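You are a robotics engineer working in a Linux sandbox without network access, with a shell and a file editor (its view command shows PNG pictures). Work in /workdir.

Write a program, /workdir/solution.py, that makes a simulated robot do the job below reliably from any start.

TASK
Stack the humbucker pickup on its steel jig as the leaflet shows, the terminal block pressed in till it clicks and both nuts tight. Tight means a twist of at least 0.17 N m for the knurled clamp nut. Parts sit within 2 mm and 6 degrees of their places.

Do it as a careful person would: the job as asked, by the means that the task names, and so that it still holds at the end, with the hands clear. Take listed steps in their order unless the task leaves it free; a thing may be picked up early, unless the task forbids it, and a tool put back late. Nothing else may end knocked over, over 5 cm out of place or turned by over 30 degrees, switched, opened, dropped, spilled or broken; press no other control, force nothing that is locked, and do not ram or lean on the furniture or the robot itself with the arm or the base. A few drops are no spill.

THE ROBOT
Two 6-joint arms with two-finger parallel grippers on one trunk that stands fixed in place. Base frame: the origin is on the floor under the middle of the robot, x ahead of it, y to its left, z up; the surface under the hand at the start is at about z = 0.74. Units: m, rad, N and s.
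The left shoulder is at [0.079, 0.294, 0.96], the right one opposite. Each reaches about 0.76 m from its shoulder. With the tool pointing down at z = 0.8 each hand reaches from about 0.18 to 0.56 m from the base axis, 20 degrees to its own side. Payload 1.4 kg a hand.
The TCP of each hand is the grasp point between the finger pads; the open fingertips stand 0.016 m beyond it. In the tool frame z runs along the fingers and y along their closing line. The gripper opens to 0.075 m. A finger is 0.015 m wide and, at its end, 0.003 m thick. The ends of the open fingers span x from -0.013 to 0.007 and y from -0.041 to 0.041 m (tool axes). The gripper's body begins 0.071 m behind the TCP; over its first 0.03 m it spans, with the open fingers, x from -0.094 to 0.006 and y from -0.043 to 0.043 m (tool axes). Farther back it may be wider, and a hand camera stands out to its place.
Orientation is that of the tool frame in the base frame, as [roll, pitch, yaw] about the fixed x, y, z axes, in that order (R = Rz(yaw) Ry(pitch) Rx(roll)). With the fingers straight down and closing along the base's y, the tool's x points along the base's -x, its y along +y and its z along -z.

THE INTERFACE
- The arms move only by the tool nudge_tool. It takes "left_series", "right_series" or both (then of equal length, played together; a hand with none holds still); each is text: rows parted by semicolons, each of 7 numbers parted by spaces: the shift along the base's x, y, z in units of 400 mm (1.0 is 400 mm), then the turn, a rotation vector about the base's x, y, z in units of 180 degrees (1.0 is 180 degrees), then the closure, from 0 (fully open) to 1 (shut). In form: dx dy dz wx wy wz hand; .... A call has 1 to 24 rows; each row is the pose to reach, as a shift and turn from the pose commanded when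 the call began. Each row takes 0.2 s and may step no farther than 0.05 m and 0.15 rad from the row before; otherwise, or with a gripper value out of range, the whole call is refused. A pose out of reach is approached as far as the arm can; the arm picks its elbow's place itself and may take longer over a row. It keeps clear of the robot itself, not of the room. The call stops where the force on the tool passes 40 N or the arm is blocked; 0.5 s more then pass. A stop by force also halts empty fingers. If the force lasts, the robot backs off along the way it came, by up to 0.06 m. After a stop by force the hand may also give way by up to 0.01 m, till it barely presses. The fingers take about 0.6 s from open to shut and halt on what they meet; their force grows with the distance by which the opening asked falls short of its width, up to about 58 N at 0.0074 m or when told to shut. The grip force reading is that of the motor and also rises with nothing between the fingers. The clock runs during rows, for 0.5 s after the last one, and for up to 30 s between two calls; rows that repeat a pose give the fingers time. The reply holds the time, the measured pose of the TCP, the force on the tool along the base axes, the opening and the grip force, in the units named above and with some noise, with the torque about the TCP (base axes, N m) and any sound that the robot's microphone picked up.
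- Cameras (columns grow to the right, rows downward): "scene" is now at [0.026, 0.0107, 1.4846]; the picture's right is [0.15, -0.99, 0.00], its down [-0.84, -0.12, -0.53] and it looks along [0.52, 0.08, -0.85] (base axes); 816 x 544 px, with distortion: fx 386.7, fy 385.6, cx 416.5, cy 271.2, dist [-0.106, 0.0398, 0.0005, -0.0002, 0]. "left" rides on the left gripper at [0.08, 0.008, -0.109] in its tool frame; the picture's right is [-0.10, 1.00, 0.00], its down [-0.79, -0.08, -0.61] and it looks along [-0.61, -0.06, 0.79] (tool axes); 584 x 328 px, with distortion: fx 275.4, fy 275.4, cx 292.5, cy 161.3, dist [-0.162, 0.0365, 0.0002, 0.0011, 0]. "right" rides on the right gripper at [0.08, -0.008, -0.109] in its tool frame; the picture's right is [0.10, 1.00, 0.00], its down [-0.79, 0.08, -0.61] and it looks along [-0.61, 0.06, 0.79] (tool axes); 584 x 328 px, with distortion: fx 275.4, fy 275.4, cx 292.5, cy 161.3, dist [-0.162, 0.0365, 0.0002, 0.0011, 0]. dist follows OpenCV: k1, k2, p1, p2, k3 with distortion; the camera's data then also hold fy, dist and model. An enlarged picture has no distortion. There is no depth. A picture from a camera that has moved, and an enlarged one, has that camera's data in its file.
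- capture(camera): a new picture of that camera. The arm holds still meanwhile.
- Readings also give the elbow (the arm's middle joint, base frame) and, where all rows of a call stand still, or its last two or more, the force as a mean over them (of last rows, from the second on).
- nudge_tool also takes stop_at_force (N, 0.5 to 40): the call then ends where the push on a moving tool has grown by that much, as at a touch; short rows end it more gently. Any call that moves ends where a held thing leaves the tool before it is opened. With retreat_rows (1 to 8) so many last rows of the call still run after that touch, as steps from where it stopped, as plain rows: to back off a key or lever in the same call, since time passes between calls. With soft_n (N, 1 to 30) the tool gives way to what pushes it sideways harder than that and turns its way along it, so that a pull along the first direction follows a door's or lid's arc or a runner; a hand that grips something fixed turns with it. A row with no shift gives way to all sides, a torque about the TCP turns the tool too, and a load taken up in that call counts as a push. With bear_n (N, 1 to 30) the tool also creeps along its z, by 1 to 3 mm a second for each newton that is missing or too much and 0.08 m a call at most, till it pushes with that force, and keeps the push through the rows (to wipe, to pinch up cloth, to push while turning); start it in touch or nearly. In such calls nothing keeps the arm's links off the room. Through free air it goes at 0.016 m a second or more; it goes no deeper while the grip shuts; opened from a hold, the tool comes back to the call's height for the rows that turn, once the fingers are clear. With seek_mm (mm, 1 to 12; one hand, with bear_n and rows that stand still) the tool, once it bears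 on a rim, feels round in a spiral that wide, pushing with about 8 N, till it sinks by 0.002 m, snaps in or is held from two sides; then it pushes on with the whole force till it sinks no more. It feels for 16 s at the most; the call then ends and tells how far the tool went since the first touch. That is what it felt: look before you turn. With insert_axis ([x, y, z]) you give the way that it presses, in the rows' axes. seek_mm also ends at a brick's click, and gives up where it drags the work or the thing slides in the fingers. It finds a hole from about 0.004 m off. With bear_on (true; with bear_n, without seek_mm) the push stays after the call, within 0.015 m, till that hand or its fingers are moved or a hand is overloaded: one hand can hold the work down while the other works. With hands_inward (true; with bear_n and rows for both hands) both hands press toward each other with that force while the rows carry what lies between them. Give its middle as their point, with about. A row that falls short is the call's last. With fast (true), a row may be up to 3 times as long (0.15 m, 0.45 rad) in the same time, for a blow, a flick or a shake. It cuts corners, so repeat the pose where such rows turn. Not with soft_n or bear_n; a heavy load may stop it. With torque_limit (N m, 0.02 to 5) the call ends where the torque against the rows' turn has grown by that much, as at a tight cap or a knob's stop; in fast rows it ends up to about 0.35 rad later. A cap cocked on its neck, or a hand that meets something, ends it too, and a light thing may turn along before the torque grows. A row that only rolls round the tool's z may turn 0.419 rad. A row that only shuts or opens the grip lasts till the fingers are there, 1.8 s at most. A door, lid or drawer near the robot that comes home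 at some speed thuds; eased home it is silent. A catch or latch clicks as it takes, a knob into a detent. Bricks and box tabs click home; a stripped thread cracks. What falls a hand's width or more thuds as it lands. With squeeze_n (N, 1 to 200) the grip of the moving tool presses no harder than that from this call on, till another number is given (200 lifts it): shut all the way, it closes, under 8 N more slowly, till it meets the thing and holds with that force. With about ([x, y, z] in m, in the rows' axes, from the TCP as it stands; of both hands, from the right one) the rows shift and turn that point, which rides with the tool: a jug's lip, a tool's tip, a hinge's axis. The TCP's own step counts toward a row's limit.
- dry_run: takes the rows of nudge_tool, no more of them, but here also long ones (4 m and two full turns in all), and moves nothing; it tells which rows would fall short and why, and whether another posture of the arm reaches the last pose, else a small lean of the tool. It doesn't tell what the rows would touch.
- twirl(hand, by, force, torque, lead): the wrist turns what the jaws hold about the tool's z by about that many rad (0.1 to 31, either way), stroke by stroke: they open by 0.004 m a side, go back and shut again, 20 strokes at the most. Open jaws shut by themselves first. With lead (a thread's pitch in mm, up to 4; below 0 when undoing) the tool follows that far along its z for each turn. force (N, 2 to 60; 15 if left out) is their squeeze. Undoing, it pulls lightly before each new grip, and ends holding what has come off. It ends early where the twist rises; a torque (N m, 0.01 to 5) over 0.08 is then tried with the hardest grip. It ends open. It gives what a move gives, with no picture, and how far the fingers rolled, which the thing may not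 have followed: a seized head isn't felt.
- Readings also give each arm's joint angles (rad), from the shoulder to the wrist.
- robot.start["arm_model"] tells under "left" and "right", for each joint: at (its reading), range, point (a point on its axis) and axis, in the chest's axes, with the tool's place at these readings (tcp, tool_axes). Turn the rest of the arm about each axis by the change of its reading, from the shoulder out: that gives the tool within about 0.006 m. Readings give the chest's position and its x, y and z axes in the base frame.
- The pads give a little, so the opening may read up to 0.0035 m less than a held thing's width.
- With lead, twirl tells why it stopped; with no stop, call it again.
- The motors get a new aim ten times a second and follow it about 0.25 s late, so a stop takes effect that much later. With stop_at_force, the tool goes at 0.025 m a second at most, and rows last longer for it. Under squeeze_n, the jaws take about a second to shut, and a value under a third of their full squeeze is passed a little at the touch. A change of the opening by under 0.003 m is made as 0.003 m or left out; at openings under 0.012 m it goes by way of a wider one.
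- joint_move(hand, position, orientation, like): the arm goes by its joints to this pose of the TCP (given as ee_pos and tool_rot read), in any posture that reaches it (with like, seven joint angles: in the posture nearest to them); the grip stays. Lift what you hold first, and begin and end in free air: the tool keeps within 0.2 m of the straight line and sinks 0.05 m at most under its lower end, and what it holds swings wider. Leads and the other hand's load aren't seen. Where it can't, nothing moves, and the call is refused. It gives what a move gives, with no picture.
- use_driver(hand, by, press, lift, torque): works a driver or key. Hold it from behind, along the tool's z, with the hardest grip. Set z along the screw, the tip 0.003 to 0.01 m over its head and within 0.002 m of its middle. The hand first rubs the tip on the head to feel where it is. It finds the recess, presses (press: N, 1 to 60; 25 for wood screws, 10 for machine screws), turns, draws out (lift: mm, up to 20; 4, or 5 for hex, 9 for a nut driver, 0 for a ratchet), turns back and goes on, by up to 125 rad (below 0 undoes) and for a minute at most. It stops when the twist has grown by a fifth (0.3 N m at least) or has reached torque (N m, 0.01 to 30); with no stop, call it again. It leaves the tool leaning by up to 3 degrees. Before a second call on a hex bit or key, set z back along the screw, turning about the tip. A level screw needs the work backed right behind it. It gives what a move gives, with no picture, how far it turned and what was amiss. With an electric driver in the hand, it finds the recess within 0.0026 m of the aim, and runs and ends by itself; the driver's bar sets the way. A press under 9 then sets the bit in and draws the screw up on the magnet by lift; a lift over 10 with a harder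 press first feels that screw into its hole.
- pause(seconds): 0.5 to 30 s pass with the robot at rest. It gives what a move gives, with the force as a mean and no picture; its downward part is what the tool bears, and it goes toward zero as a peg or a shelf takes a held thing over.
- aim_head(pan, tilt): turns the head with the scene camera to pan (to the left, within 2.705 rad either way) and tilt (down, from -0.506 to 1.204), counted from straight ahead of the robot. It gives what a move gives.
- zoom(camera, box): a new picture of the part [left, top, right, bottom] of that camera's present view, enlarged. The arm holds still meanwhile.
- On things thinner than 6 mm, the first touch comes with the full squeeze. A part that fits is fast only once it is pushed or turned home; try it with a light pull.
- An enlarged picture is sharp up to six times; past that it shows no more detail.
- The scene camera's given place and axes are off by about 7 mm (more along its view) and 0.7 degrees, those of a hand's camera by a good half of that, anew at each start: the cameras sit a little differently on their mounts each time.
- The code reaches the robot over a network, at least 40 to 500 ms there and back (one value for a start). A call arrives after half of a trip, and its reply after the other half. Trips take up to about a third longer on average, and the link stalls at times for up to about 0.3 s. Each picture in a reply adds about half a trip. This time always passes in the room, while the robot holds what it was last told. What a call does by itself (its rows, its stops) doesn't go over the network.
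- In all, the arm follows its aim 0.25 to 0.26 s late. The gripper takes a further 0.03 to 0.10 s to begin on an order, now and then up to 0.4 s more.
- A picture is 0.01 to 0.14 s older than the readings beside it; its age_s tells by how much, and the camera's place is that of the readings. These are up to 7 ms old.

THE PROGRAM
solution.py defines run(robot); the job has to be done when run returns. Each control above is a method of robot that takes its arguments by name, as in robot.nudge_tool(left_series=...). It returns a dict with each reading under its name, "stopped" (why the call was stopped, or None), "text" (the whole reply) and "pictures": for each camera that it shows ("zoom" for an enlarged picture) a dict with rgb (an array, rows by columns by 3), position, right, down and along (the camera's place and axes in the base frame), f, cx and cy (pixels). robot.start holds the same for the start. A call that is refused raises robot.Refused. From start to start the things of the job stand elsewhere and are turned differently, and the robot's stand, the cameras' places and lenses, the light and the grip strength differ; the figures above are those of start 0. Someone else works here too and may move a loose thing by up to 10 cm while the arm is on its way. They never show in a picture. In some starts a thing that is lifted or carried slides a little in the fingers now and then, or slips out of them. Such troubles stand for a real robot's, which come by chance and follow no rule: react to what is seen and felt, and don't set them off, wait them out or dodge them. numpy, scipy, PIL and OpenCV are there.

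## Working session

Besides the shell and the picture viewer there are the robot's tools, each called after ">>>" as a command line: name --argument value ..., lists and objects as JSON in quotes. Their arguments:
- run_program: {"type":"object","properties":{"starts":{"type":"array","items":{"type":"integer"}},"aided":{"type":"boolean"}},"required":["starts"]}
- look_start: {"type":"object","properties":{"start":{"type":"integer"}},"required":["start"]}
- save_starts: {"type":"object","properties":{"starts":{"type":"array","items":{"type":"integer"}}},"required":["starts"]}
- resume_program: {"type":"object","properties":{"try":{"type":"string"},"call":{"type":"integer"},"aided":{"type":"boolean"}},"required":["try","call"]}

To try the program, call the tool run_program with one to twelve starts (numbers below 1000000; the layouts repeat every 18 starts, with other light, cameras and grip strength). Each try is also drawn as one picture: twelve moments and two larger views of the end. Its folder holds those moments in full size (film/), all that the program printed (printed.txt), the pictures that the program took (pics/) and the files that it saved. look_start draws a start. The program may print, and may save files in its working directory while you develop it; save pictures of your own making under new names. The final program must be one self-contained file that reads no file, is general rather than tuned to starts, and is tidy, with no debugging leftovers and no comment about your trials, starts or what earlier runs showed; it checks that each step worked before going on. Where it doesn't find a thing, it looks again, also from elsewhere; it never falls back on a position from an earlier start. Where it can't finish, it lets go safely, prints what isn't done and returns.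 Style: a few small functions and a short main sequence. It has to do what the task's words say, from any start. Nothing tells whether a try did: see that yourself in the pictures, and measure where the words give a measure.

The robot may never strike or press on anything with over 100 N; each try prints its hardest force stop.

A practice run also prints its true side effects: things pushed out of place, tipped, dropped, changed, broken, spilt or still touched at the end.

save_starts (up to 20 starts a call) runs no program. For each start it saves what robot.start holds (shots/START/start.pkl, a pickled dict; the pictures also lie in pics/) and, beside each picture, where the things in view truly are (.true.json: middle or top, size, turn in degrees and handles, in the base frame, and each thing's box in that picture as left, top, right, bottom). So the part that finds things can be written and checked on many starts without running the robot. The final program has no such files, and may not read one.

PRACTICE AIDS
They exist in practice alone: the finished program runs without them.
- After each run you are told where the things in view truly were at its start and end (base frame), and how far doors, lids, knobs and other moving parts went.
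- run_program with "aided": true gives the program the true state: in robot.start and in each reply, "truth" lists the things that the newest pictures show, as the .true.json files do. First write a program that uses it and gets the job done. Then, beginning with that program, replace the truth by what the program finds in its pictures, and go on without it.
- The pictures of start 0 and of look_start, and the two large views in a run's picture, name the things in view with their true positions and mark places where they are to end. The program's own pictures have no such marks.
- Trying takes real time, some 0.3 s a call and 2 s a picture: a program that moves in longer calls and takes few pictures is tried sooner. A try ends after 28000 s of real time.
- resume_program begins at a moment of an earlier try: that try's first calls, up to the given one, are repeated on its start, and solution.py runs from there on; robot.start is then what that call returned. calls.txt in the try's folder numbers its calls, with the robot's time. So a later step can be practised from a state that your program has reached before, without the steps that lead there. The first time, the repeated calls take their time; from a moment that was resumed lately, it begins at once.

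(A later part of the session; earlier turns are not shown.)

```bash
cd /workdir/dev; cat p7_hand.py
```

```text
# ---------------------------------------------------------------- taking, putting down and fitting parts

SEATED = 2.6                        # a part that is seen higher over its place than this is stuck


def is_long(part):
    return bool(part.shape.radius > 30)


def upward(T):
    """The way up that stays between the fingers, for each mm of height."""
    way = Z - T[2, 1] * T[:3, 1]
    return way / way[2]


def wide_look(arm, point, scene, reach=75):
    """A picture round a point that shows enough of the scene to tell where the hand is."""
    distances = sorted(body.shape.distance(apply(inv(body.T), point)) for body in scene if body.kind != "board")
    view = arm.look(around(point, max(reach, distances[2] + 45)), scene)
    if view.share < 0.45:
        shot(view, scene + arm.own(), "lost")   #D
        raise Trouble("the hand's camera doesn't show what it should")
    return view


def outlook(arm, point, distance, aside=0):
    """A pose so far from a point that shows it to the hand's camera, as steeply as the arm's reach allows."""
    yaw = np.arctan2(*(point - arm.base)[1::-1]) + aside
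    poses = [pose(point, yaw * Z) @ pose(turn=(180 - tilt) * DEG * Y) @ pose(-distance * Z) for tilt in range(0, 56, 5)]
    return arm.above(poses[np.argmax(arm.margin(np.array(poses)).clip(None, 0.15))])


def attitude(views, part, others):
    """How well a part meets two views at best, whichever way it lies, and its pose then."""
    def fitted(body, shift, lift):
        lean = 0.1 if leans(body) else 2e-4
        return body.at(fit(views, [body], others, pose(body.middle), [shift, shift, lift, lean, lean, 0.15], 2 * shift)[0] @ body.T)

    def score(body):
        shares = [fit([view], [body], others, pose(body.middle), [0.5] * 3 + [0.01] * 3, 1.5)[1] for view in views]
        return np.mean(shares) * all(tint(view, body, others) > 0.06 for view in views) - 0.04 * leans(body)

    ground, turns = Ground(others), turned([*LOOKS[part.kind][1], ((68, 0, 0), 360)], 30)
    bodies = [fitted(part.at(pose(part.middle) @ turn @ pose(-part.shape.middle)), 4, 4) for turn in turns]
    bodies = [part] + [settle(body, body.middle + 1000 * Z, ground) for body in bodies]
    bodies += [body for body in askew(part.kind, others) if norm(body.middle - part.middle) < 15]
    bodies = [fitted(fitted(body, 2, 0.3), 0.7, 0.3) for body in bodies]
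    global FITS; FITS = [(score(body), body.T) for body in bodies]   #D
    return max(((score(body), body.T) for body in bodies), key=lambda found: found[0])


def examine(arm, part, others):
    """Looks at a part from two sides to find how it lies; tells whether it is there at all."""
    views, arm.asked = [], OPEN
    for aside in (0.6, -0.6):
        arm.travel(outlook(arm, part.middle, 38 + part.shape.radius, aside))
        wide_look(arm, part.middle, others, 62 + part.shape.radius)
        views.append(arm.view(around(part.middle, 20 + part.shape.radius)))
    share, T = attitude(views, part, others)
    say(f" examine {part.kind} {part.score:.2f} {f1(part.middle)} up {f1(part.T[:3, 2])}: {share:.2f} {f1(part.at(T).middle)} up {f1(T[:3, 2])}", 1)   #D
    shot(views[-1], others + [part.at(T)], "examine")   #D
    if share > 0.48:
        part.T, part.score = T, 1
    return share > 0.48


def sight(view, point):
    """A frame at a point, its z along the line of sight."""
    along = unit(point - view.eye)
    right = unit(np.cross(view.T[:3, 1], along))
    return frame(point, right, np.cross(along, right), along)


def align(arm, view, bodies, others, point, depth=0.01):
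    """Sets right, across the line of sight to a point, where the hand is; tells how well the bodies meet the picture."""
    spread = [1.5, 1.5, depth] + [depth / 100] * 3
    near_by, farther = (fit([view], bodies, others, sight(view, point), spread, search) for search in (1.5, 4.5))
    motion, share = farther if farther[1] > near_by[1] + 0.05 else near_by
    arm.correct(view, motion)
    return share


def widest_gap(ground, T, width):
    rise = ground.rise(T, width, 3).clip(0)
    return max(gap for gap in (3, 5, 7) if ground.rise(T, width, gap) <= rise + 0.5)


def touch_down(arm, ground, T, width, gap):
    """Lets the fingertips down on the ground, which tells their height better than a picture does."""
    arm.play(arm.shaken(arm.pressing(T, 3), 6))
    sunk, ray = ground.rise(arm.tool, width, gap) - 1.5, unit(apply(arm.tool, PAD) - (arm.tool @ arm.mount)[:3, 3])
    say(f" touched {sunk:.1f}")   #D
    if abs(sunk) < 5.5:
        arm.error = arm.error + np.r_[ray * ray[2] * sunk / (ray[2] ** 2 + 0.1), 0, 0, 0]
    arm.play([arm.aim_for(arm.tool)])


def pick(arm, world, part, T, grip, skew):
    """Takes a part with the tool at about pose T, after a good look at it."""
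    handling, others = HANDLING[part.kind], without(world, part)
    ground, width, on_part = Ground(others), skewed(handling.widths[grip], skew), inv(part.T) @ T
    up, rise, gap = upward(T), ground.rise(T, width, 3) - 1, widest_gap(ground, T, width)
    hover = max(part.top[2] + 18 - apply(T, PAD)[2], rise + 15)
    arm.asked = min(OPEN, width + 2 * gap)
    arm.travel(pose(hover * up) @ T)
    view = wide_look(arm, part.middle, others, part.shape.radius + 45)
    room = np.clip(min(body.shape.distance(apply(inv(body.T), part.middle)) for body in others) - 10, 0, 14)
    seek(view, [part], others + arm.own(), 6 + room)
    for attempt in range(6):
        was = part.T   #D
        share = refit(view, [part], others + arm.own(), 1, 0)
        goal = pose(max(rise, 0) * up) @ part.T @ on_part
        miss = offset(goal, arm.tool)
        shot(view, world + arm.own(), "pick"); say(f" pick {getattr(view, 'share', 0):.2f} {share:.2f} tint {tint(view, part, others + arm.own()):.2f} {part.kind == 'pole' and round(tint(view, part, others + arm.own(), ['brass']), 2) or ''} part {f6(offset(was, part.T))} err {f6(arm.error)} miss {f6(miss)}")   #D
        if share < 0.35 or tint(view, part, others + arm.own()) < 0.06:
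            raise Trouble("it is not where it was")
        if attempt and abs(miss[:3] @ goal[:3, 1]) < gap - 1 and norm(miss[:3] - miss[:3] @ goal[:3, 1] * goal[:3, 1]) < 1.5 + attempt / 2:
            break
        high = miss[2] > 4
        arm.go(goal, glide(arm.aim, arm.aim_for(pose(hover * up) @ goal), 15) if high else [], 8)
        if high and rise > -2:
            touch_down(arm, ground, goal, width, gap)
        view = arm.view(around(part.middle, part.shape.radius + 25))
        align(arm, view, [part], others + arm.own(), part.middle)
    else:
        raise Trouble("the fingers don't get round it")
    pad, across = apply(inv(arm.tool) @ part.T @ on_part, PAD), pose(turn=-skew * Z)[:3, :3] @ goal[:3, 1] @ arm.tool[:3, :3]
    squared = pose(-pad[1] * Y) @ about(pad, Rotation.align_vectors([Y], [across])[0].as_rotvec())
    held, arm.width = part.at(squared @ inv(arm.tool) @ part.T), handling.widths[grip]
    arm.grip(0, squeeze_n=200)
    say(f" closed {arm.opening:.1f} of {arm.width} force {arm.reply[arm.side + '_grasp_force']} moved {f6(offset(goal, arm.tool))}")   #D
    check_grip(arm)
    arm.held = held
    arm.play(glide(arm.aim, pose(hover * up) @ arm.aim, 10))
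    check_grip(arm)


def check_grip(arm):
    if not -4.5 < arm.opening - arm.width < 2:
        raise Trouble("it is not in the grip as it should be")


def check_hold(arm, view, others):
    """Measures how the part sits between the fingers, where it may have slid down or swung."""
    check_grip(arm)
    *hand, held = arm.own()
    pad, across = apply(arm.tool, PAD), arm.tool[:3, 1]
    up = unit(upward(arm.tool))
    pivot, best = frame(pad, np.cross(across, up), across, up), (0, np.eye(4))
    swings = (0, -5, 5, -10, 10, -16, 16, -24, 24) if is_long(held) else (0, -12, 12, -25, 25)
    for swing, down, spread in [(0, 0, 1)] + [(swing * DEG, down, 3) for down in (0, 5) for swing in swings]:
        motion = pose(-down * up) @ about(pad, swing * across)
        for search in (1 + spread, 0):
            step, share = fit([view], [held.at(motion @ held.T)], hand + others, pivot,
                              np.r_[0.3, 0.3, 1, 0.005, 0.03, 0.005] * [1, 1, spread, 1, spread, 1] * (1 + is_long(held)), search)
            motion = step @ motion
        if share > best[0] + 0.05:
            best = share, motion
        if best[0] > (0.75 if is_long(held) else 0.6):
            break
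    say(f"  hold {best[0]:.2f} {f6(offset(pivot, best[1] @ pivot))} tries {swing / DEG, down, spread}")   #D
    if best[0] < 0.25:
        shot(view, others + arm.own(), "badhold")   #D
        raise Trouble("it doesn't sit in the grip as it should")
    arm.held.T = inv(arm.tool) @ best[1] @ held.T


def close_look(arm, point, others, touching=False):
    """Sets right, across the line of sight, where the hand is and how it holds the part."""
    check_grip(arm)
    depth = 0.3 if is_long(arm.held) else 0.01
    view = arm.view(around(point, arm.held.shape.radius + 16))
    if (share := align(arm, view, others, arm.own(), point, depth)) < 0.3:
        view = wide_look(arm, point, others, 100)
    *hand, held = arm.own()
    step, held_share = fit([view], [held], hand + others, sight(view, held.middle), [0.7, 0.7, depth, 0.005, 0.005, 0.02], 1.5)
    say(f"  close {share:.2f} hold {held_share:.2f} {f6(offset(held.T, step @ held.T))} err {f6(arm.error)}")   #D
    if held_share > (0.65 if is_long(held) else 0.45):
        arm.held.T = inv(arm.tool) @ step @ held.T
    elif not touching:
        check_hold(arm, view, others)
    shot(view, others + arm.own(), "close")   #D
    return view


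def turn_to_suit(arm, ground, goal):
    """Takes the held part as the one among its equal turns that is handiest to bring to the goal."""
    handling = HANDLING[arm.held.kind]
    costs = tool_costs(arm, ground, goal @ handling.equal @ inv(arm.held.T), arm.width, handling.drop + 6)
    if np.isinf(costs.min()):
        raise Trouble("it can't be put there in this grip")
    arm.held.T = arm.held.T @ inv(handling.equal[costs.argmin()])


def let_go(arm, ground):
    """Opens the fingers as far as there is room and draws them off."""
    width = max(arm.width, arm.opening)
    arm.grip(width + 2 * widest_gap(ground, arm.tool, width))
    arm.held = None
    arm.play(glide(arm.aim, arm.aim_for(pose(28 * upward(arm.tool)) @ arm.tool), 8))


def put_by(arm, others, rest, checked=True):
    """Puts the held part down at a rest; returns the pose that it got."""
    ground = Ground(others)
    turn_to_suit(arm, ground, rest)
    arm.travel(pose(20 * Z) @ rest @ inv(arm.held.T))
    if checked:
        view = wide_look(arm, rest[:3, 3], others)
        check_hold(arm, view, others)
        shot(view, others + arm.own(), "rest")   #D
    T = rest @ inv(arm.held.T)
    T = pose((ground.rise(T, arm.width, 3) - 2).clip(0) * Z) @ T
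    arm.go(pose(2 * Z) @ T, mm=8)
    arm.play(arm.shaken(arm.pressing(T, 1.5), 6, 0.008))
    miss = offset(rest, arm.tool @ arm.held.T)
    say(f" rest err {f6(arm.error)} miss {f6(miss)}")   #D
    let_go(arm, ground)
    return pose(miss[:3] * [1, 1, 0]) @ rest


def stirred(arm, T, force, size):
    """Aims that come to press down at pose T, spiral out to this size and come back; wide ones also peck."""
    middle, twist = apply(T @ arm.held.T, arm.held.shape.middle), 0.004 * is_long(arm.held)
    pressed = arm.pressing(T, force), arm.pressing(T, force if size <= 3 else 0)
    late = offset(pressed[0], arm.aim)
    return [pose(r * np.array([np.cos(1.05 * i + size), np.sin(1.05 * i + size), 0])) @ about(middle, r * twist * np.sin(1.7 * i) * Z)
            @ shifted(pressed[i % 3 == 1 and i < 15], late * max(0, 1 - (i + 1) / 7))
            for i, r in enumerate(np.r_[np.linspace(size / 3, size, 16), size / 2, 0])]


def approach(arm, others, stack, guide, at):
    """Brings the held part over its place, and has a good look at both."""
    goal = guide.T @ pose(at)
    turn_to_suit(arm, Ground(others), goal)
    arm.travel(goal @ pose((HANDLING[arm.held.kind].rim + 16) * Z) @ inv(arm.held.T))
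    view = wide_look(arm, goal[:3, 3], others, 100)
    was = guide.T   #D
    share = seek(view, stack, without(others, *stack) + arm.own(), 12)
    shot(view, others + arm.own(), "wide"); say(f" wide {view.share:.2f} {share:.2f} stack {f6(offset(was, guide.T))} err {f6(arm.error)} miss {f6(offset(goal, arm.tool @ arm.held.T))}")   #D
    if share < 0.5:
        raise Trouble("the jig is not where it was")
    check_hold(arm, view, others)


def enter(arm, others, rim, attempt):
    """Sets the held part on the rim of what guides it and stirs it there; tells how high over the rim it ends."""
    def miss():
        return offset(rim, arm.tool @ arm.held.T)

    for _ in range(4):
        arm.go(rim @ pose(5 * Z) @ inv(arm.held.T), mm=8)
        close_look(arm, rim[:3, 3], others)
        say(f" hover miss {f6(miss())}")   #D
        if norm(miss()[:2]) < 1.5 + attempt / 2 and norm(miss()[3:]) < 1.2 * DEG:
            break
    if norm(miss()[:2]) > 6 or norm(miss()[3:]) > 6 * DEG:
        raise Trouble("the hand doesn't get over the place")
    T = rim @ inv(arm.held.T)
    down = [arm.aim_for(pose(z * Z) @ T) for z in (3.5, 2, 0.5)] + [arm.pressing(T, 1)]
    arm.play(down)
    for size in (3, 4, 5.5):
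        arm.play(stirred(arm, T, 3.2, size))
        if miss()[2] > -5 or norm(miss()[:2]) > 4:
            close_look(arm, rim[:3, 3], others, True)
        say(f" stir {size} miss {f6(miss())}")   #D
        if norm(miss()[:2]) > 6:
            return 0
        if miss()[2] < -HANDLING[arm.held.kind].sink:
            break
        T = pose(-miss()[:3] * [1, 1, 0]) @ T
    return miss()[2]


def engage(arm, others, goal, seat):
    """Brings the held part onto its posts, pins or hole and has it seated. Where it rests on the rim tells how to aim better."""
    handling, ground = HANDLING[arm.held.kind], Ground(others)
    rim = goal @ pose(handling.rim * Z)
    for attempt in range(6):
        height = enter(arm, others, rim, attempt)
        if height < -handling.sink and seat(arm, ground, goal):
            return
        ray = unit((arm.tool @ arm.mount - rim)[:3, 3])
        rim = pose(ray * (ray[2] * height * (abs(height) < 5) / (ray[2] ** 2 + 0.25) + (-1) ** attempt * attempt * (1 - ray[2] ** 2))) @ rim
    raise Trouble("it doesn't go in")


def lower(arm, ground, goal):
    """Slides the held part down its guide, as far as the fingers can follow, stirring it; tells whether it got there."""
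    def height():
        return (arm.tool @ arm.held.T - goal)[2, 3]

    T = pose((arm.tool @ arm.held.T - goal)[:3, 3] * [1, 1, 0]) @ goal @ inv(arm.held.T)
    low, size = (ground.rise(T, arm.width, 3) - 1).clip(0), 2
    while height() > low + 1.5 and size < 7:
        before = height()
        depth = min(before - low + 5, 12)
        arm.play(stirred(arm, pose((before - depth + 5) * goal[:3, 2]) @ T, 2.2, size))
        size = size + 1.5 if height() > before - 1.5 else 2
        say(f" lower to {low:.1f} miss {f6(offset(goal, arm.tool @ arm.held.T))}")   #D
    arm.play(arm.shaken(arm.pressing(pose(height() * goal[:3, 2]) @ T, 0.7), 6))
    return height() < low + 4.5


def clicked(arm):
    return "snap" in arm.heard or "click" in arm.heard


def press_home(arm, ground, goal):
    """Pushes the held block down, harder and harder; tells whether it clicks."""
    start, force = arm.tool, 3
    while not clicked(arm) and force < 31 and norm(offset(start, arm.tool)[:3]) < 6 + 0.6 * force:
        force += 4
        arm.play([arm.pressing(arm.tool, force - short) for short in (3, 2, 1, 0, 0)])
        say(f" press {force} miss {f6(offset(goal, arm.tool @ arm.held.T))} F {arm.reply[arm.side + '_contact_force']}")   #D
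    arm.play(glide(arm.aim, arm.pressing(start, 1), 12))
    return clicked(arm)


def find_in_place(arm, part, others, stack):
    """How far a part stands above its place, which is its pose; None if it isn't seen there."""
    view = wide_look(arm, part.middle, others + [part], 100)
    refit(view, stack + [part], without(others, *stack) + arm.own(), 1, 1)
    view = arm.view(around(part.middle, part.shape.radius + 25))
    align(arm, view, others, arm.own() + [part], part.middle)
    loose = part.kind in ("sleeve", "nut")
    spread = [0.1 + 0.6 * loose] * 2 + [1.5, 0.01, 0.01, 0.005]
    fits = [(*fit([view], [part.at(part.T @ pose(z * Z))], others + arm.own(), pose(part.middle), spread, 1.5 * loose), z)
            for z in np.arange(0, HANDLING[part.kind].rim + 2, 2.0)]
    motion, share, z = max(fits, key=lambda found: found[1] - 0.004 * found[2])
    seen = part.at(motion @ part.T @ pose(z * Z))
    shot(view, others + [seen] + arm.own(), "placed"); say(f" placed {share:.2f} tint {tint(view, seen, others + arm.own()):.2f} off {f6(offset(part.T, seen.T))}", share < 0.6 or (seen.T - part.T)[2, 3] > 1.5)   #D
    if share < 0.5 or tint(view, seen, others + arm.own()) < 0.12:
        return None
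    height = (seen.T - part.T)[2, 3]
    if height < SEATED and is_long(part):
        refit(view, [part], others + arm.own(), 0.3, 0)
    return height


def height_of(arm, part, others, stack):
    """How far a part stands above its place, looked for from where the hand is and then from elsewhere; None if it isn't there."""
    steep = not arm.parked and unit((arm.tool @ arm.mount)[:3, 3] - part.top)[2] > 0.45
    for aside in (None if steep else 0, 0.5, -0.5):
        if aside is not None:
            arm.asked = OPEN
            arm.travel(outlook(arm, part.top, 50, aside))
        if (height := find_in_place(arm, part, others, stack)) is not None:
            return height
```

```bash
cd /workdir/dev; cat p8_nut.py p9_job.py dbg.py
```

```text
# ---------------------------------------------------------------- screwing the nuts on

THREAD = 5                          # how far a nut has to be screwed down from where it drops to on its post
TIGHT = 0.4                         # the twist to be read, in N m: the 0.17 that are asked for, with room for the joints' friction


def sweep(arm, ground, T, nut):
    """The tool poses that the arm can turn through from pose T round the axis of a nut's pose: backward, and forward."""
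    ways = [np.array([about(nut[:3, 3], sense * a * nut[:3, 2]) @ T for a in np.arange(0, 5.5, 0.125)]) for sense in (1, -1)]
    return [list(way[:np.argmin((arm.margin(way) > 0.06) & (ground.rise(way, 25, 7) < 3))]) for way in ways]


def stroke(arm, ground, nut):
    """The tool poses of a long forward stroke on a nut, with the wrist as nearly over it as may be."""
    yaw, strokes = np.arctan2(*(nut[:3, 3] - arm.base)[1::-1]), []
    for tilt in range(15, 51, 5):
        T = pose(apply(nut, 10 * Z), np.cross(Z, nut[:3, 2])) @ pose(turn=yaw * Z) @ pose(turn=(180 - tilt) * DEG * Y) @ pose(-PAD)
        back, forth = sweep(arm, ground, T, nut)
        strokes.append((min(len(back), 13) + min(len(forth), 13) - tilt / 5, back[12:0:-1] + forth[:13]))
    return max(strokes, key=lambda found: found[0])[1]


def get_round(arm, nut, goal, others, T):
    """Brings the open fingers round a nut, to pose T; tells how high the nut still stands over its goal."""
    for _ in range(3):
        arm.go(T, mm=8)
        view = arm.view(around(nut.middle, 40))
        align(arm, view, others + [nut], arm.own(), nut.middle)
        motion, share = fit([view], [nut], others + arm.own(), nut.T, [0.15, 0.15, 1, 0.005, 0.005, 0.005], 1)
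        shot(view, others + [nut] + arm.own(), "nut"); say(f"  nut {share:.2f} tint {tint(view, nut, others + arm.own()):.2f} {f6(offset(goal, motion @ nut.T))} err {f6(arm.error)} miss {f6(offset(T, arm.tool))}")   #D
        if share < 0.3:
            raise Trouble("the nut is not to be seen between the fingers")
        height = (motion @ nut.T - goal)[2, 3]
        nut.T = goal @ pose(height * Z)
        if norm(offset(T, arm.tool)[:3]) < 3:
            break
    return height


def wrench(arm, way):
    """Twists the held nut on in small steps; tells whether it got tight, which it also is if hard-gripping fingers ride over its corners."""
    twists, openings = [], []
    for T in way:
        went = arm.play([arm.pressing(T, 2)] * 4, torque_limit=1)
        twists.append(arm.reply[arm.side + "_moment"][2])
        openings.append(arm.opening)
        twist = max(np.convolve(twists, [0.5, 0.5]))
        if (tight := twist > TIGHT or twist > 0.8 * TIGHT and arm.opening > min(openings) + 0.8) or not went:
            break
    say(" twist " + " ".join(f"{100 * m:.0f}/{w:.1f}" for m, w in zip(twists, openings)), 1)   #D
    arm.play([arm.aim_for(arm.tool)] * 3, torque_limit=1)
    return tight


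def tighten(arm, nut, goal, others):
    """Screws a nut down stroke by stroke, with a light grip till it is nearly seated, and twists it tight."""
    def reached():
        return int(np.argmin([norm(offset(T, arm.tool)[3:]) for T in way]))

    ground, stopped, arm.asked = Ground(others), False, 39
    arm.travel(pose(25 * Z) @ stroke(arm, ground, nut.T)[0])
    wide_look(arm, nut.middle, others, 100)
    for count in range(28):
        way = stroke(arm, ground, nut.T)
        height = get_round(arm, nut, goal, others, way[0])
        hard = height < 1.3 or height < SEATED and (stopped or count > 14)
        arm.grip(0, squeeze_n=48 if hard else 12)
        w = arm.opening   #D
        stopped = not arm.play([arm.pressing(T, 1.5) for T in way[1:]], torque_limit=0.15)
        say(f" stroke {count} of {len(way)} h {height:.2f} {hard} w {w:.1f} {arm.opening:.1f} at {reached()} pad {f1(apply(arm.tool, PAD) - nut.T[:3, 3])} M {arm.reply[arm.side + '_moment']} F {arm.reply[arm.side + '_contact_force']}", stopped)   #D
        tight = hard and stopped and arm.opening > 18 and wrench(arm, way[reached():])
        arm.grip(39)
        if tight:
            return arm.play(glide(arm.aim, arm.aim_for(pose(28 * Z) @ arm.tool), 8))
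        arm.play([arm.aim_for(T) for T in way[reached()::-1]])
    raise Trouble("the nut doesn't get tight")


# ---------------------------------------------------------------- the job

class Bench:
    """The robot and what it knows of the table: what is fixed, the jig with its stack, and the loose parts."""

    def __init__(self, robot):
        self.robot, self.camera = robot, Camera(robot, "scene")
        self.arms = [Arm(robot, side) for side in ("left", "right")]
        self.fixed, self.stack, self.loose = [], [], []
        self.view, self.empty = None, []    # the last overview, and the spots at which it only seems to show a part
        self.taken, self.released, self.slack, self.troubles = None, None, False, 0
        robot.aim_head(pan=0.1, tilt=0.98)
        self.eye = camera_pose(robot.capture(camera="scene")["pictures"]["scene"])

    @property
    def world(self):
        return self.fixed + self.stack + self.loose

    def goal(self, step):
        _, _, guide, at = STEPS[step]
        return self.stack[guide].T @ pose(at)

    def survey(self):
        """Finds everything anew, as the head sees it with the arms out of the way."""
        for arm in self.arms:
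            arm.park()
        whole = self.camera.zoom(self.eye, [[x, y, MAT] for x in (300, 750) for y in (-450, 700)])
        if not len(patch := largest(green(whole.rgb), 3)):
            raise Trouble("the board is not to be seen")
        corners = whole.on_level(patch, MAT)
        view = Overview(self.camera, self.eye, (corners.min(0) + corners.max(0)) / 2 - 15 * X)
        if not (board := find_board(view)):
            raise Trouble("the board is not to be seen")
        self.fixed, self.loose = board + find_leaflet(view, board[0]), []
        for body in self.fixed:
            view.explain(body, [])
        self.find_stack(view)
        self.find_loose(view)

    def find_stack(self, view):
        """Finds the jig with what is stacked on it; a bare jig is taken so that the plate's tab comes to the front."""
        if self.stack[1:]:
            share = seek(view, self.stack, self.fixed, 25)
            say(f"stack {share:.2f}", 1)   #D
            for body in self.stack:
                view.explain(body, near(self.world, body))
        elif found := find(view, self.fixed, "jig", 1):
            self.stack = [max((found[0].at(found[0].T @ turn) for turn in HALF_TURN), key=lambda jig: jig.T[0, 1])]
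        else:
            raise Trouble("the jig is not to be seen")

    def find_loose(self, view):
        """Finds the parts that are still to be stacked and aren't known; where the hand has missed one, there is none."""
        lacking = Counter(step[:2] for step in STEPS[len(self.stack):]) - Counter((part.kind, part.colour) for part in self.loose)
        for kind in LOOKS:
            if count := sum(n for (of, _), n in lacking.items() if of == kind):
                self.loose += find(view, self.world, kind, count, [spot for of, spot in self.empty if of == kind])
        self.view = view
        say("survey " + " ".join(f"{b.kind[:2]}{b.colour[:1]}{getattr(b, 'score', 0):.2f}" for b in self.loose), 1); keep(view, self.world)   #D

    def look_round(self, arm):
        """Looks with a hand's camera for the parts that the head doesn't see, also on the stack."""
        middle = self.stack[0].middle + np.sign(arm.base[1]) * 100 * Y
        self.turn_to(arm)
        arm.asked = OPEN
        arm.travel(outlook(arm, middle, 220))
        wide_look(arm, middle, self.world, 300)
        view = Overview(arm.camera, arm.tool @ arm.mount, middle)
        for body in self.world + arm.own():
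            view.explain(body, near(self.world, body), ("plate", "coil", "cover") if body in self.stack else ())
        self.find_loose(view)

    def get_bearings(self, arm):
        """Lets an arm find out where its camera and its hand truly are."""
        way = unit((self.fixed[0].middle - arm.base) * [1, 1, 0])
        spot = (arm.base + 360 * way) * [1, 1, 0] + 880 * Z
        self.turn_to(arm)
        arm.travel(pose(spot, np.arctan2(way[1], way[0]) * Z) @ pose(turn=175 * DEG * Y))
        arm.calibrate()
        view = wide_look(arm, spot + 110 * way - 130 * Z, self.world, 300)
        arm.camera.white = white_of(view.rgb)
        for body in self.fixed[1:4] + self.stack + self.loose:
            if view.shows(view.project(body.corners)).all() or hinge(body, self.fixed) is not None:
                refit(view, [body], near(self.world, body) + arm.own(), 1, 0)
        shot(view, self.world + arm.own(), "bearings"); say(f"bearings {arm.side} {view.share:.2f} {f6(arm.error)} jig up {f1(self.stack[0].T[:3, 2] / DEG)}")   #D

    def turn_to(self, arm):
        for other in without(self.arms, arm):
            other.park()

    def verify(self, part):
        """Has a close look at a doubtful part; if it isn't there, the next best in the last overview takes its turn."""
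        arm = min(self.arms, key=lambda arm: norm(arm.base - part.middle))
        self.turn_to(arm)
        if not examine(arm, part, without(self.world, part)):
            self.empty.append((part.kind, part.middle))
            self.loose.remove(part)
            self.find_loose(self.view)

    def wanted(self):
        """The loose parts that would do for the next step; one that is stuck over its place goes first."""
        step, lookers = len(self.stack), list(self.arms)
        for _ in range(8):
            parts = [part for part in self.loose if (part.kind, part.colour) == STEPS[step][:2]]
            if sure := [part for part in parts if part.score > (0.99 if self.troubles > 1 else 0.3 if is_long(part) else 0.48)]:
                return [part for part in sure if norm((part.T - self.goal(step))[:2, 3]) < 3] or sure
            if parts:
                self.verify(parts[0])
            elif lookers:
                self.look_round(lookers.pop())
        self.empty = []
        raise Trouble("it is not to be seen")

    def place(self):
        """Brings a part for the next step to its place, by way of the table where the first grip can't take it there."""
        step = len(self.stack)
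        for _ in range(6):
            if self.released and self.seated(*self.released):
                return
            plans = [plan(self.arms, self.world, part, self.goal(step)) for part in self.wanted()]
            cost, self.taken, arm, T, grip, skew, rest = min(plans, key=lambda move: move[0])
            say(f"{step} {self.taken.kind} {self.taken.colour} at {f1(self.taken.middle)} {arm.side} cost {cost:.0f} tilt {np.arctan2(-T[2, 0], -T[2, 2]) / DEG:.0f} skew {skew / DEG:.0f} rest {rest is not None and f1(rest[:3, 3])}", step in (3, 13))   #D
            if np.isinf(cost):
                raise Trouble("there is no way to take it to its place")
            self.turn_to(arm)
            pick(arm, self.world, self.taken, T, grip, skew)
            if rest is None:
                self.fit_in(arm, self.taken, step)
            else:
                self.taken.T = put_by(arm, without(self.world, self.taken), rest)
                if leans(self.taken):
                    self.survey()
        raise Trouble("it doesn't get to its place")

    def fit_in(self, arm, part, step):
        """Puts the held part in its place."""
        others, arm.heard = without(self.world, part), ""
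        approach(arm, others, self.stack, self.stack[STEPS[step][2]], STEPS[step][3])
        try:
            engage(arm, others, self.goal(step), press_home if part.kind == "block" else lower)
        except Trouble:
            if arm.opening > 2 and not (part.kind == "block" and clicked(arm)):     # else it may have slipped into its place
                raise
        self.released = arm, part
        let_go(arm, Ground(others))

    def seated(self, arm, part):
        """Looks whether the part that an arm has let go sits in its place; if so, it now belongs to the stack."""
        part.T, part.score = self.goal(len(self.stack)), 1
        self.loose = [other for other in self.loose if other.kind != part.kind or norm(other.middle - part.middle) > 12]
        self.turn_to(arm)
        height = height_of(arm, part, self.world, self.stack)
        self.released = None
        if clicked(arm) if part.kind == "block" else height is not None and height < SEATED:
            self.stack.append(part)
            return True
        if height is None:
            raise Trouble("it is not to be seen in its place")
        part.T = part.T @ pose(height * Z)
        self.loose.append(part)
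        return False

    def screw_down(self):
        """Tightens the nut that has just been put on, with the arm that turns it best."""
        nut, goal = self.stack[-1], self.goal(len(self.stack) - 1) @ pose(-THREAD * Z)
        others = without(self.world, nut)
        ground = Ground(others)
        arm = max(self.arms, key=lambda arm: len(stroke(arm, ground, goal)) - arm.parked)
        self.turn_to(arm)
        if self.troubles:
            nut.T = goal
            if (height := height_of(arm, nut, others, self.stack[:-1])) is None:
                self.stack, self.slack = self.stack[:-1], False
                raise Trouble("the nut has come off")
            nut.T = goal @ pose(height * Z)
        tighten(arm, nut, goal, others)

    def advance(self):
        """Does the next step of the leaflet, at first and after any trouble with a new look at everything."""
        if self.troubles or not self.stack:
            self.free_hands()
            self.survey()
        for arm in self.arms:
            if not arm.errors:
                self.get_bearings(arm)
        if not self.slack:
            self.place()
            self.slack = self.stack[-1].kind == "nut"
        if self.slack:
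            self.screw_down()
            self.slack = False

    def put_aside(self, arm, ground):
        """Puts down what an arm holds: at a proper rest, else where it came from, else in whatever way it is held."""
        handling, kind = HANDLING[arm.held.kind], arm.held.kind
        as_held = [pose(turn=yaw * Z) @ pose(turn=170 * DEG * Y) @ pose(turn=turn_of(arm.held.T)) for yaw in (-0.6, 0, 0.6)]
        for poses in (rests(self.fixed[0], ground, kind, handling.rests), [self.taken.T], rests(self.fixed[0], ground, kind, as_held)):
            costs = [tool_costs(arm, ground, T @ handling.equal @ inv(arm.held.T), arm.width, handling.drop + 6).min() for T in poses]
            if min(costs, default=np.inf) < np.inf:
                return put_by(arm, without(self.world, self.taken), poses[np.argmin(costs)], False)
        raise Trouble("there is no room to put it down")

    def free_hands(self):
        """Puts down whatever is still held, and draws the hands off."""
        ground = Ground(without(self.world, self.taken))
        for arm in sorted(self.arms, key=lambda arm: arm.parked):
            if arm.held and arm.opening > 2 and not self.released:
                self.put_aside(arm, ground)
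            elif arm.asked < OPEN and not arm.parked:
                let_go(arm, ground)
            arm.park()

    def insist(self, work, tries):
        """Does a piece of work, trying again after any trouble; returns the last trouble if it never got done."""
        for self.troubles in range(tries):
            try:
                checkpoint(self)   #D
                work()
            except (Trouble, self.robot.Refused, ValueError, IndexError, cv2.error) as trouble:
                say(f"TROUBLE {len(self.stack)}: {trouble}", 1); note_trouble(trouble)   #D
                last = trouble
                for arm in self.arms:
                    arm.failures += [arm.tool] * (not arm.parked)
                if COUNT[0] > 13: break   #D
            else:
                for arm in self.arms:
                    arm.failures = []
                return None
        return last


def run(robot):
    robot = Tap(robot)   #D
    bench = Bench(robot)
    for step in range(1, len(STEPS)):
        if trouble := bench.insist(bench.advance, 9):
            left = ", ".join(f"{colour} {kind}".strip() for kind, colour, *_ in STEPS[step:])
            print(f"Not done, as {trouble}: {left}.")
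            break
    else:
        print("Done: the pickup is stacked, the terminal block has clicked and both nuts are tight.")
    if trouble := bench.insist(bench.free_hands, 3):
        print(f"The hands are not clear, as {trouble}.")
    save()   #D


# ---------------------------------------------------------------- development only
import pickle, os, base64, zlib, time
np.set_printoptions(suppress=True, precision=1, linewidth=220)
LOG, CALLS, SAID, STATES, KEPT, NOW = [], [0], [], {}, [], [0]
STOP, RESUME = %STOP%, %RESUME%
def f1(v): return "[" + " ".join(f"{x:.1f}" for x in v) + "]"
def f6(v): return f1(v[:3]) + f1(np.asarray(v[3:]) / DEG)
def say(text, loud=0):
    SAID.append(f"{CALLS[0]} {text}")
    if loud: print(SAID[-1] + (f" t{NOW[0]:.0f}" if text[0] != " " else ""))
class Tap:
    def __init__(self, robot): self.robot, self.start, self.Refused = robot, robot.start, robot.Refused
    def __getattr__(self, name):
        def call(**k):
            r = getattr(self.robot, name)(**k); CALLS[0] += 1; NOW[0] = r.get("t", NOW[0])
            LOG.append((name, k, {**r, "pictures": {c: {a: b for a, b in p.items() if a != "rgb"} for c, p in r.get("pictures", {}).items()}}))
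            extra = [l for l in r["text"].split("\n") if l and not l.startswith(("left_", "right_", "chest", "head", "t:")) and "joints allow" not in l]
            if r.get("stopped") or r.get("heard") or "out of reach" in r["text"]:
                say(f"  ! {r.get('stopped') or extra} {r.get('heard', '')}"[:170], 1)
            return r
        return call
SEEN = []
def rows_of(bodies): return [(b.kind, b.T.copy(), b.shape.solids if b.kind == "leaflet" else [k for k, v in FINGERS.items() if v is b.shape], b.colour) for b in bodies]
def bodies_of(rows): return [Body(k, T, Shape(s, step=20) if k == "leaflet" else FINGERS[s[0]] if s else None, c) for k, T, s, c in rows]
def shot(view, bodies, label=""): SEEN.append((CALLS[0], label, view.T.copy(), rows_of(bodies)))
def keep(view, bodies): KEPT.append((CALLS[0], cv2.imencode(".jpg", view.rgb)[1], view.f, view.centre, view.T, rows_of(bodies)))
COUNT = [0]
def note_trouble(trouble):
    import traceback
    COUNT[0] += 1; save()
    if not isinstance(trouble, Trouble): say(traceback.format_exc()[-700:], 1)
def checkpoint(bench): say(f"checkpoint {len(bench.stack)}")
def save():
    pickle.dump((LOG, SEEN, STATES, KEPT), open("log.pkl", "wb")); open("said.txt", "w").write("\n".join(SAID) + "\n")
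```

```bash
cd /workdir/runs; ls | tail -12; ls 025_start26; ls 025_start26/pics | tail -3; tail -3 025_start26/calls.txt | cut -c1-200; echo; grep -n "" 025_start34/said.txt | sed -n 1,200p | grep -v "close \|hold \|lower\|stir" | cut -c1-190 | sed -n 1,60p
```

```text
024_start20
024_start21
024_start22
024_start30
025_start26
025_start28
025_start31
025_start33
025_start34
025_start35
025_start39
025_start48
calls.txt
film
film.png
log.pkl
pics
printed.txt
said.txt
solution.py
201_zoom.png
202_zoom.json
202_zoom.png
168 398.9 s zoom
169 399.1 s zoom
170 399.3 s zoom

1:2 checkpoint 0
2:13 survey pl0.65 co0.96 cob0.71 coc0.44 bl0.67 nu0.90 nu0.86 sl0.64 sl0.57 pob0.71 pos0.69 pos0.68 pob0.65 pob0.63 pob0.56 pos0.50 pos0.48
3:20 bearings left 0.88 [0.3 2.2 0.9][-1.9 2.1 1.2] jig up [0.1 0.0 57.3]
4:29 bearings right 0.76 [5.5 -8.2 0.5][-1.8 1.6 -0.3] jig up [0.1 0.0 57.3]
5:29 1 plate  at [428.3 472.2 766.0] left cost 4 tilt 0 skew 0 rest False
6:34  pick 0.79 0.90 tint 0.68  part [-0.0 -0.0 0.0][0.0 -0.0 0.0] err [3.0 -4.9 2.9][-3.0 0.7 1.3] miss [4.7 -5.4 32.7][-2.2 0.5 0.5]
7:36  pick 0.00 0.89 tint 0.66  part [-0.0 -0.3 0.0][0.0 -0.0 0.1] err [2.9 -5.4 2.4][-3.0 0.7 1.3] miss [-0.1 -0.1 0.2][0.1 -0.1 -0.1]
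8:37  closed 57.0 of 58 force 49.5 moved [0.3 0.0 0.4][0.1 -0.1 -0.0]
9:39   ! stopped in row 4 (left hand): the held thing left the tool; the commanded pose is now the measured one 
10:39 TROUBLE 1: stopped in row 4 (left hand): the held thing left the tool; the commanded pose is now the measured one
11:39 checkpoint 1
12:50 survey pl0.68 co0.96 cob0.69 coc0.44 bl0.67 nu0.89 nu0.86 sl0.65 sl0.57 pob0.69 pos0.68 pos0.68 pob0.61 pob0.61 pob0.58 pos0.50 pos0.49
13:50 1 plate  at [424.0 465.0 768.0] left cost 3 tilt 15 skew 0 rest False
14:53  pick 0.78 0.85 tint 0.60  part [0.0 -0.0 0.0][0.0 0.0 -0.0] err [1.6 -5.0 -0.5][-2.9 1.1 0.9] miss [0.1 -0.7 29.5][-0.5 0.4 0.4]
15:55  pick 0.00 0.87 tint 0.60  part [-0.0 0.0 -0.0][0.0 0.0 0.0] err [1.4 -5.0 -0.6][-2.9 1.1 0.9] miss [0.4 -0.1 -0.2][0.0 -0.0 -0.0]
16:56  closed 57.3 of 58 force 50.1 moved [0.0 -0.5 -0.2][-0.1 0.1 -0.0]
17:58   ! stopped in row 10 (left hand): the held thing left the tool; the commanded pose is now the measured one 
18:58 TROUBLE 1: stopped in row 10 (left hand): the held thing left the tool; the commanded pose is now the measured one
19:58 checkpoint 1
20:69 survey pl0.31 co0.96 cob0.70 coc0.44 bl0.67 nu0.90 nu0.87 sl0.63 sl0.56 pob0.71 pos0.69 pos0.68 pob0.63 pob0.62 pob0.54 pos0.51 pos0.48
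21:77  examine plate 0.31 [463.2 395.2 771.0] up [-0.0 0.1 1.0]: 0.39 [455.7 395.9 772.7] up [-0.0 -0.0 1.0]
22:77 survey co0.96 cob0.70 coc0.44 bl0.67 nu0.90 nu0.87 sl0.63 sl0.56 pob0.71 pos0.69 pos0.68 pob0.63 pob0.62 pob0.54 pos0.51 pos0.48
23:89 survey co0.96 cob0.70 coc0.44 bl0.67 nu0.90 nu0.87 sl0.63 sl0.56 pob0.71 pos0.69 pos0.68 pob0.63 pob0.62 pob0.54 pos0.51 pos0.48
24:101 survey co0.96 cob0.70 coc0.44 bl0.67 nu0.90 nu0.87 sl0.63 sl0.56 pob0.71 pos0.69 pos0.68 pob0.63 pob0.62 pob0.54 pos0.51 pos0.48 pl0.34
25:108  examine plate 0.34 [452.5 378.7 795.3] up [-0.0 0.0 1.0]: 0.60 [452.7 382.5 795.1] up [-0.0 0.0 1.0]
26:108 1 plate  at [452.7 382.5 795.1] left cost 2 tilt 0 skew 0 rest False
27:111  pick 0.62 0.57 tint 0.78  part [-0.0 0.0 0.0][-0.0 -0.0 -0.0] err [0.4 -0.9 -1.3][-2.7 1.9 1.4] miss [0.9 -0.8 31.2][-0.7 0.7 2.1]
28:113  pick 0.00 0.51 tint 0.78  part [0.1 0.2 0.0][-0.0 -0.0 0.3] err [1.3 -2.0 -0.3][-2.7 1.9 1.4] miss [0.2 -0.9 -0.2][-0.1 0.1 -0.4]
29:114  closed 0.0 of 58 force 35.2 moved [1.2 -1.4 0.6][-0.1 0.1 -0.4]
30:114 TROUBLE 1: it is not in the grip as it should be
31:114 checkpoint 1
32:125 survey pl0.45 co0.96 cob0.70 coc0.44 bl0.67 nu0.90 nu0.86 sl0.66 sl0.57 pob0.70 pos0.69 pos0.66 pob0.64 pob0.59 pob0.52 pos0.51 pos0.48
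33:133  examine plate 0.45 [453.2 385.2 786.4] up [0.0 0.3 1.0]: 0.86 [452.8 383.1 787.0] up [-0.0 0.3 1.0]
34:133 1 plate  at [452.8 383.1 787.0] left cost 4 tilt 13 skew 0 rest False
35:136  pick 0.70 0.94 tint 0.65  part [0.0 0.1 0.3][0.1 0.0 -0.0] err [1.5 -1.0 0.5][-2.9 1.7 1.5] miss [1.2 0.0 54.3][-0.3 -0.2 0.3]
36:138  pick 0.00 0.90 tint 0.51  part [-0.0 -0.3 -0.1][-0.5 -0.0 0.1] err [1.6 -0.9 0.3][-2.9 1.7 1.5] miss [-1.0 0.9 -0.4][0.3 0.2 0.0]
37:139  closed 57.0 of 58 force 50.0 moved [-0.7 0.7 -0.2][0.3 0.2 0.0]
38:142  wide 0.81 0.76 stack [-0.2 -0.2 -0.0][-0.0 -0.0 -0.2] err [1.2 3.5 -1.6][-1.8 2.8 1.3] miss [0.1 2.2 50.1][-0.1 1.1 0.1]
41:144  hover miss [1.2 0.9 5.6][0.1 -0.1 0.3]
49:157  placed 0.94 tint 0.59 off [-0.2 0.1 0.4][0.0 0.5 -0.0]
50:157 checkpoint 2
51:157 2 block  at [564.2 246.8 756.0] left cost 34 tilt 10 skew 0 rest [307.0 135.9 745.0]
52:160  pick 0.89 0.90 tint 0.98  part [-0.0 0.0 0.0][-0.0 0.0 0.0] err [-0.2 5.8 -2.1][-1.9 2.4 1.1] miss [-0.4 2.4 19.0][0.2 0.1 -0.0]
53:162  touched 0.1
54:164  pick 0.00 0.88 tint 0.95  part [-0.0 -0.1 0.0][-0.0 -0.0 -0.8] err [0.4 5.3 -1.3][-1.9 2.4 1.1] miss [0.5 -1.2 0.9][-0.2 -0.0 0.7]
55:165  closed 17.0 of 18 force 50.3 moved [1.1 -1.2 1.1][-0.4 -0.2 0.8]
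56:167   ! stopped in row 24 (left hand): the held thing left the tool; the commanded pose is now the measured one 
57:167 TROUBLE 2: stopped in row 24 (left hand): the held thing left the tool; the commanded pose is now the measured one
58:167 checkpoint 2
59:178 stack 0.73
60:178 survey co0.96 cob0.71 coc0.43 bl0.62 nu0.91 nu0.86 sl0.65 sl0.53 pob0.70 pos0.69 pos0.67 pob0.56 pob0.55 pos0.51 pob0.47 pos0.42
61:178 2 block  at [312.8 151.5 745.0] left cost 31 tilt 0 skew 0 rest [306.8 199.8 745.0]
62:181  pick 0.82 0.76 tint 0.98  part [-0.0 -0.0 0.0][0.0 0.0 -0.1] err [3.3 7.5 -0.7][-0.4 2.8 1.3] miss [3.2 3.8 19.9][0.2 0.2 1.4]
63:183  touched -0.4
64:185  pick 0.00 0.86 tint 0.91  part [0.0 0.0 0.0][-0.0 0.0 0.4] err [3.1 7.3 -1.1][-0.4 2.8 1.3] miss [0.2 0.6 -0.1][0.2 0.0 -0.3]
65:186  closed 17.0 of 18 force 49.7 moved [0.1 0.4 -0.1][0.2 0.0 -0.3]
67:193  rest err [2.6 1.7 0.5][-1.0 2.6 1.4] miss [-0.5 0.1 1.3][0.2 0.2 -0.0]
68:195 2 block  at [306.3 195.4 745.0] left cost 28 tilt -35 skew 0 rest False
69:199  pick 0.89 0.99 tint 0.88  part [0.0 0.0 -0.0][0.0 0.0 -0.0] err [5.3 9.0 0.4][0.1 2.6 2.3] miss [3.9 -0.3 15.9][0.1 0.2 1.6]
70:201  touched -0.4
```

```bash
cd /workdir/runs; for d in 02[3-5]_start*; do echo "== $d"; grep -E "^[0-9]+ 2 block|TROUBLE 2|snap" $d/said.txt | cut -c1-150 | head -7; done
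```

```text
== 023_start0
52 2 block  at [633.1 249.6 756.0] left cost 19 tilt 35 skew 0 rest [304.0 49.1 745.0]
68 2 block  at [307.5 50.6 745.0] left cost 9 tilt -25 skew 0 rest False
142 2 block  at [308.8 108.4 745.0] left cost 11 tilt -30 skew 0 rest False
164   ! ['heard: snap'] snap
== 023_start5
52 2 block  at [570.5 79.1 756.0] left cost 17 tilt 15 skew 0 rest [358.3 146.8 745.0]
67 2 block  at [633.3 99.7 756.0] left cost 18 tilt 30 skew 0 rest [358.2 146.9 745.0]
86 2 block  at [357.7 153.4 745.0] left cost 9 tilt -30 skew 0 rest False
110   ! ['heard: snap'] snap
== 023_start7
54 2 block  at [644.8 140.4 755.9] left cost 18 tilt 30 skew 0 rest [317.6 100.0 745.0]
72 2 block  at [316.2 104.6 745.0] left cost 9 tilt -35 skew 0 rest False
99   ! ['heard: snap'] snap
== 023_start9
57 2 block  at [623.9 -97.3 756.0] right cost 25 tilt 35 skew 20 rest [308.0 104.4 745.0]
76 2 block  at [306.8 106.7 745.0] left cost 9 tilt -35 skew 0 rest False
99   ! ['heard: snap'] snap
== 024_start20
54 2 block  at [578.1 9.7 756.0] right cost 32 tilt 30 skew 0 rest [354.1 -106.4 745.0]
76 2 block  at [350.5 -102.6 745.0] right cost 21 tilt -35 skew 0 rest False
96   ! ['heard: snap'] snap
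== 024_start21
53 2 block  at [642.7 76.2 756.0] left cost 44 tilt 45 skew 20 rest [355.8 109.5 745.0]
73 2 block  at [643.0 76.2 756.0] left cost 46 tilt 50 skew 20 rest [352.4 101.8 745.0]
92 2 block  at [351.7 107.8 745.0] left cost 21 tilt -35 skew 0 rest False
115   ! ['heard: snap'] snap
== 024_start22
52 2 block  at [572.0 208.1 756.0] left cost 30 tilt 25 skew 0 rest [394.8 110.8 745.0]
70 2 block  at [391.5 108.8 745.0] left cost 20 tilt -35 skew 0 rest False
92   ! ['heard: snap'] snap
== 024_start30
92 2 block  at [626.0 294.9 756.0] left cost 32 tilt -20 skew 0 rest [306.4 142.7 745.0]
109 2 block  at [304.6 140.8 745.0] left cost 20 tilt -35 skew 0 rest False
222 2 block  at [307.6 194.6 745.0] left cost 23 tilt -35 skew 0 rest False
334 2 block  at [308.0 192.4 745.0] left cost 25 tilt -35 skew 0 rest False
467 2 block  at [308.6 192.9 745.0] left cost 27 tilt -35 skew 0 rest False
507 2 block  at [308.7 192.9 745.0] left cost 29 tilt -35 skew 0 rest False
554 2 block  at [313.3 195.6 745.0] left cost 29 tilt -35 skew 0 rest False
== 025_start26
56 2 block  at [550.1 153.3 756.0] left cost 29 tilt -0 skew 0 rest [287.2 214.6 745.0]
72 2 block  at [287.0 219.8 745.0] left cost 21 tilt -35 skew 0 rest False
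154 TROUBLE 2: it doesn't go in
== 025_start28
58 2 block  at [616.1 27.1 756.0] right cost 42 tilt 45 skew -20 rest [297.6 100.1 745.0]
79 2 block  at [297.5 106.7 745.0] left cost 22 tilt -35 skew 0 rest False
164 TROUBLE 2: it doesn't go in
179 2 block  at [336.5 160.9 745.0] left cost 23 tilt -35 skew 0 rest False
273 TROUBLE 2: it doesn't go in
296 2 block  at [297.6 159.9 746.4] left cost 23 tilt -35 skew 0 rest False
391 TROUBLE 2: it doesn't go in
== 025_start31
61 2 block  at [637.5 -21.5 756.0] right cost 37 tilt 45 skew 0 rest [356.5 142.0 745.0]
80 2 block  at [355.8 145.5 745.0] left cost 22 tilt -35 skew 0 rest False
106   ! ['heard: snap'] snap
== 025_start33
59 2 block  at [582.8 314.0 756.0] left cost 35 tilt -5 skew -20 rest [295.5 158.6 745.0]
67 TROUBLE 2: it is not in the grip as it should be
79 2 block  at [583.3 312.8 756.0] left cost 35 tilt -10 skew 20 rest [295.4 149.6 745.0]
87 TROUBLE 2: it is not in the grip as it should be
106 2 block  at [581.9 313.0 757.8] left cost 35 tilt -20 skew -20 rest [295.4 158.6 745.0]
114 TROUBLE 2: it is not in the grip as it should be
134 2 block  at [582.2 312.7 757.6] left cost 36 tilt 30 skew -20 rest [338.5 157.1 745.0]
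== 025_start34
157 2 block  at [564.2 246.8 756.0] left cost 34 tilt 10 skew 0 rest [307.0 135.9 745.0]
167 TROUBLE 2: stopped in row 24 (left hand): the held thing left the tool; the commanded pose is now the measured one
178 2 block  at [312.8 151.5 745.0] left cost 31 tilt 0 skew 0 rest [306.8 199.8 745.0]
195 2 block  at [306.3 195.4 745.0] left cost 28 tilt -35 skew 0 rest False
205 TROUBLE 2: it can't be put there in this grip
229 2 block  at [309.6 197.1 745.2] left cost 26 tilt -35 skew 0 rest False
239 TROUBLE 2: it can't be put there in this grip
== 025_start35
114 2 block  at [554.0 216.9 756.0] left cost 29 tilt -0 skew 0 rest [297.1 150.9 745.0]
130 2 block  at [296.2 155.8 745.0] left cost 20 tilt -35 skew 0 rest False
220 TROUBLE 2: it doesn't go in
236 2 block  at [338.6 156.3 745.0] left cost 29 tilt 15 skew 0 rest [340.8 -68.7 745.0]
253 2 block  at [337.8 -66.6 745.0] right cost 22 tilt -35 skew 0 rest False
281   ! ['heard: snap'] snap
== 025_start39
54 2 block  at [633.5 77.1 756.0] left cost 43 tilt 40 skew 35 rest [343.2 102.4 745.0]
62 TROUBLE 2: it is not in the grip as it should be
74 2 block  at [633.6 77.7 756.0] left cost 44 tilt 50 skew 20 rest [343.2 102.5 745.0]
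83 TROUBLE 2: it is not in the grip as it should be
104 2 block  at [631.7 77.0 756.9] left cost 45 tilt 45 skew 20 rest [343.3 102.4 745.0]
111 TROUBLE 2: it is not in the grip as it should be
132 2 block  at [633.0 77.7 757.0] left cost 45 tilt 41 skew 35 rest [343.3 102.5 745.0]
== 025_start48
87 2 block  at [633.1 290.0 755.9] left cost 36 tilt -20 skew 0 rest [355.5 83.8 745.0]
104 2 block  at [353.5 83.0 745.0] left cost 24 tilt -35 skew 0 rest False
130   ! ['heard: snap'] snap
```

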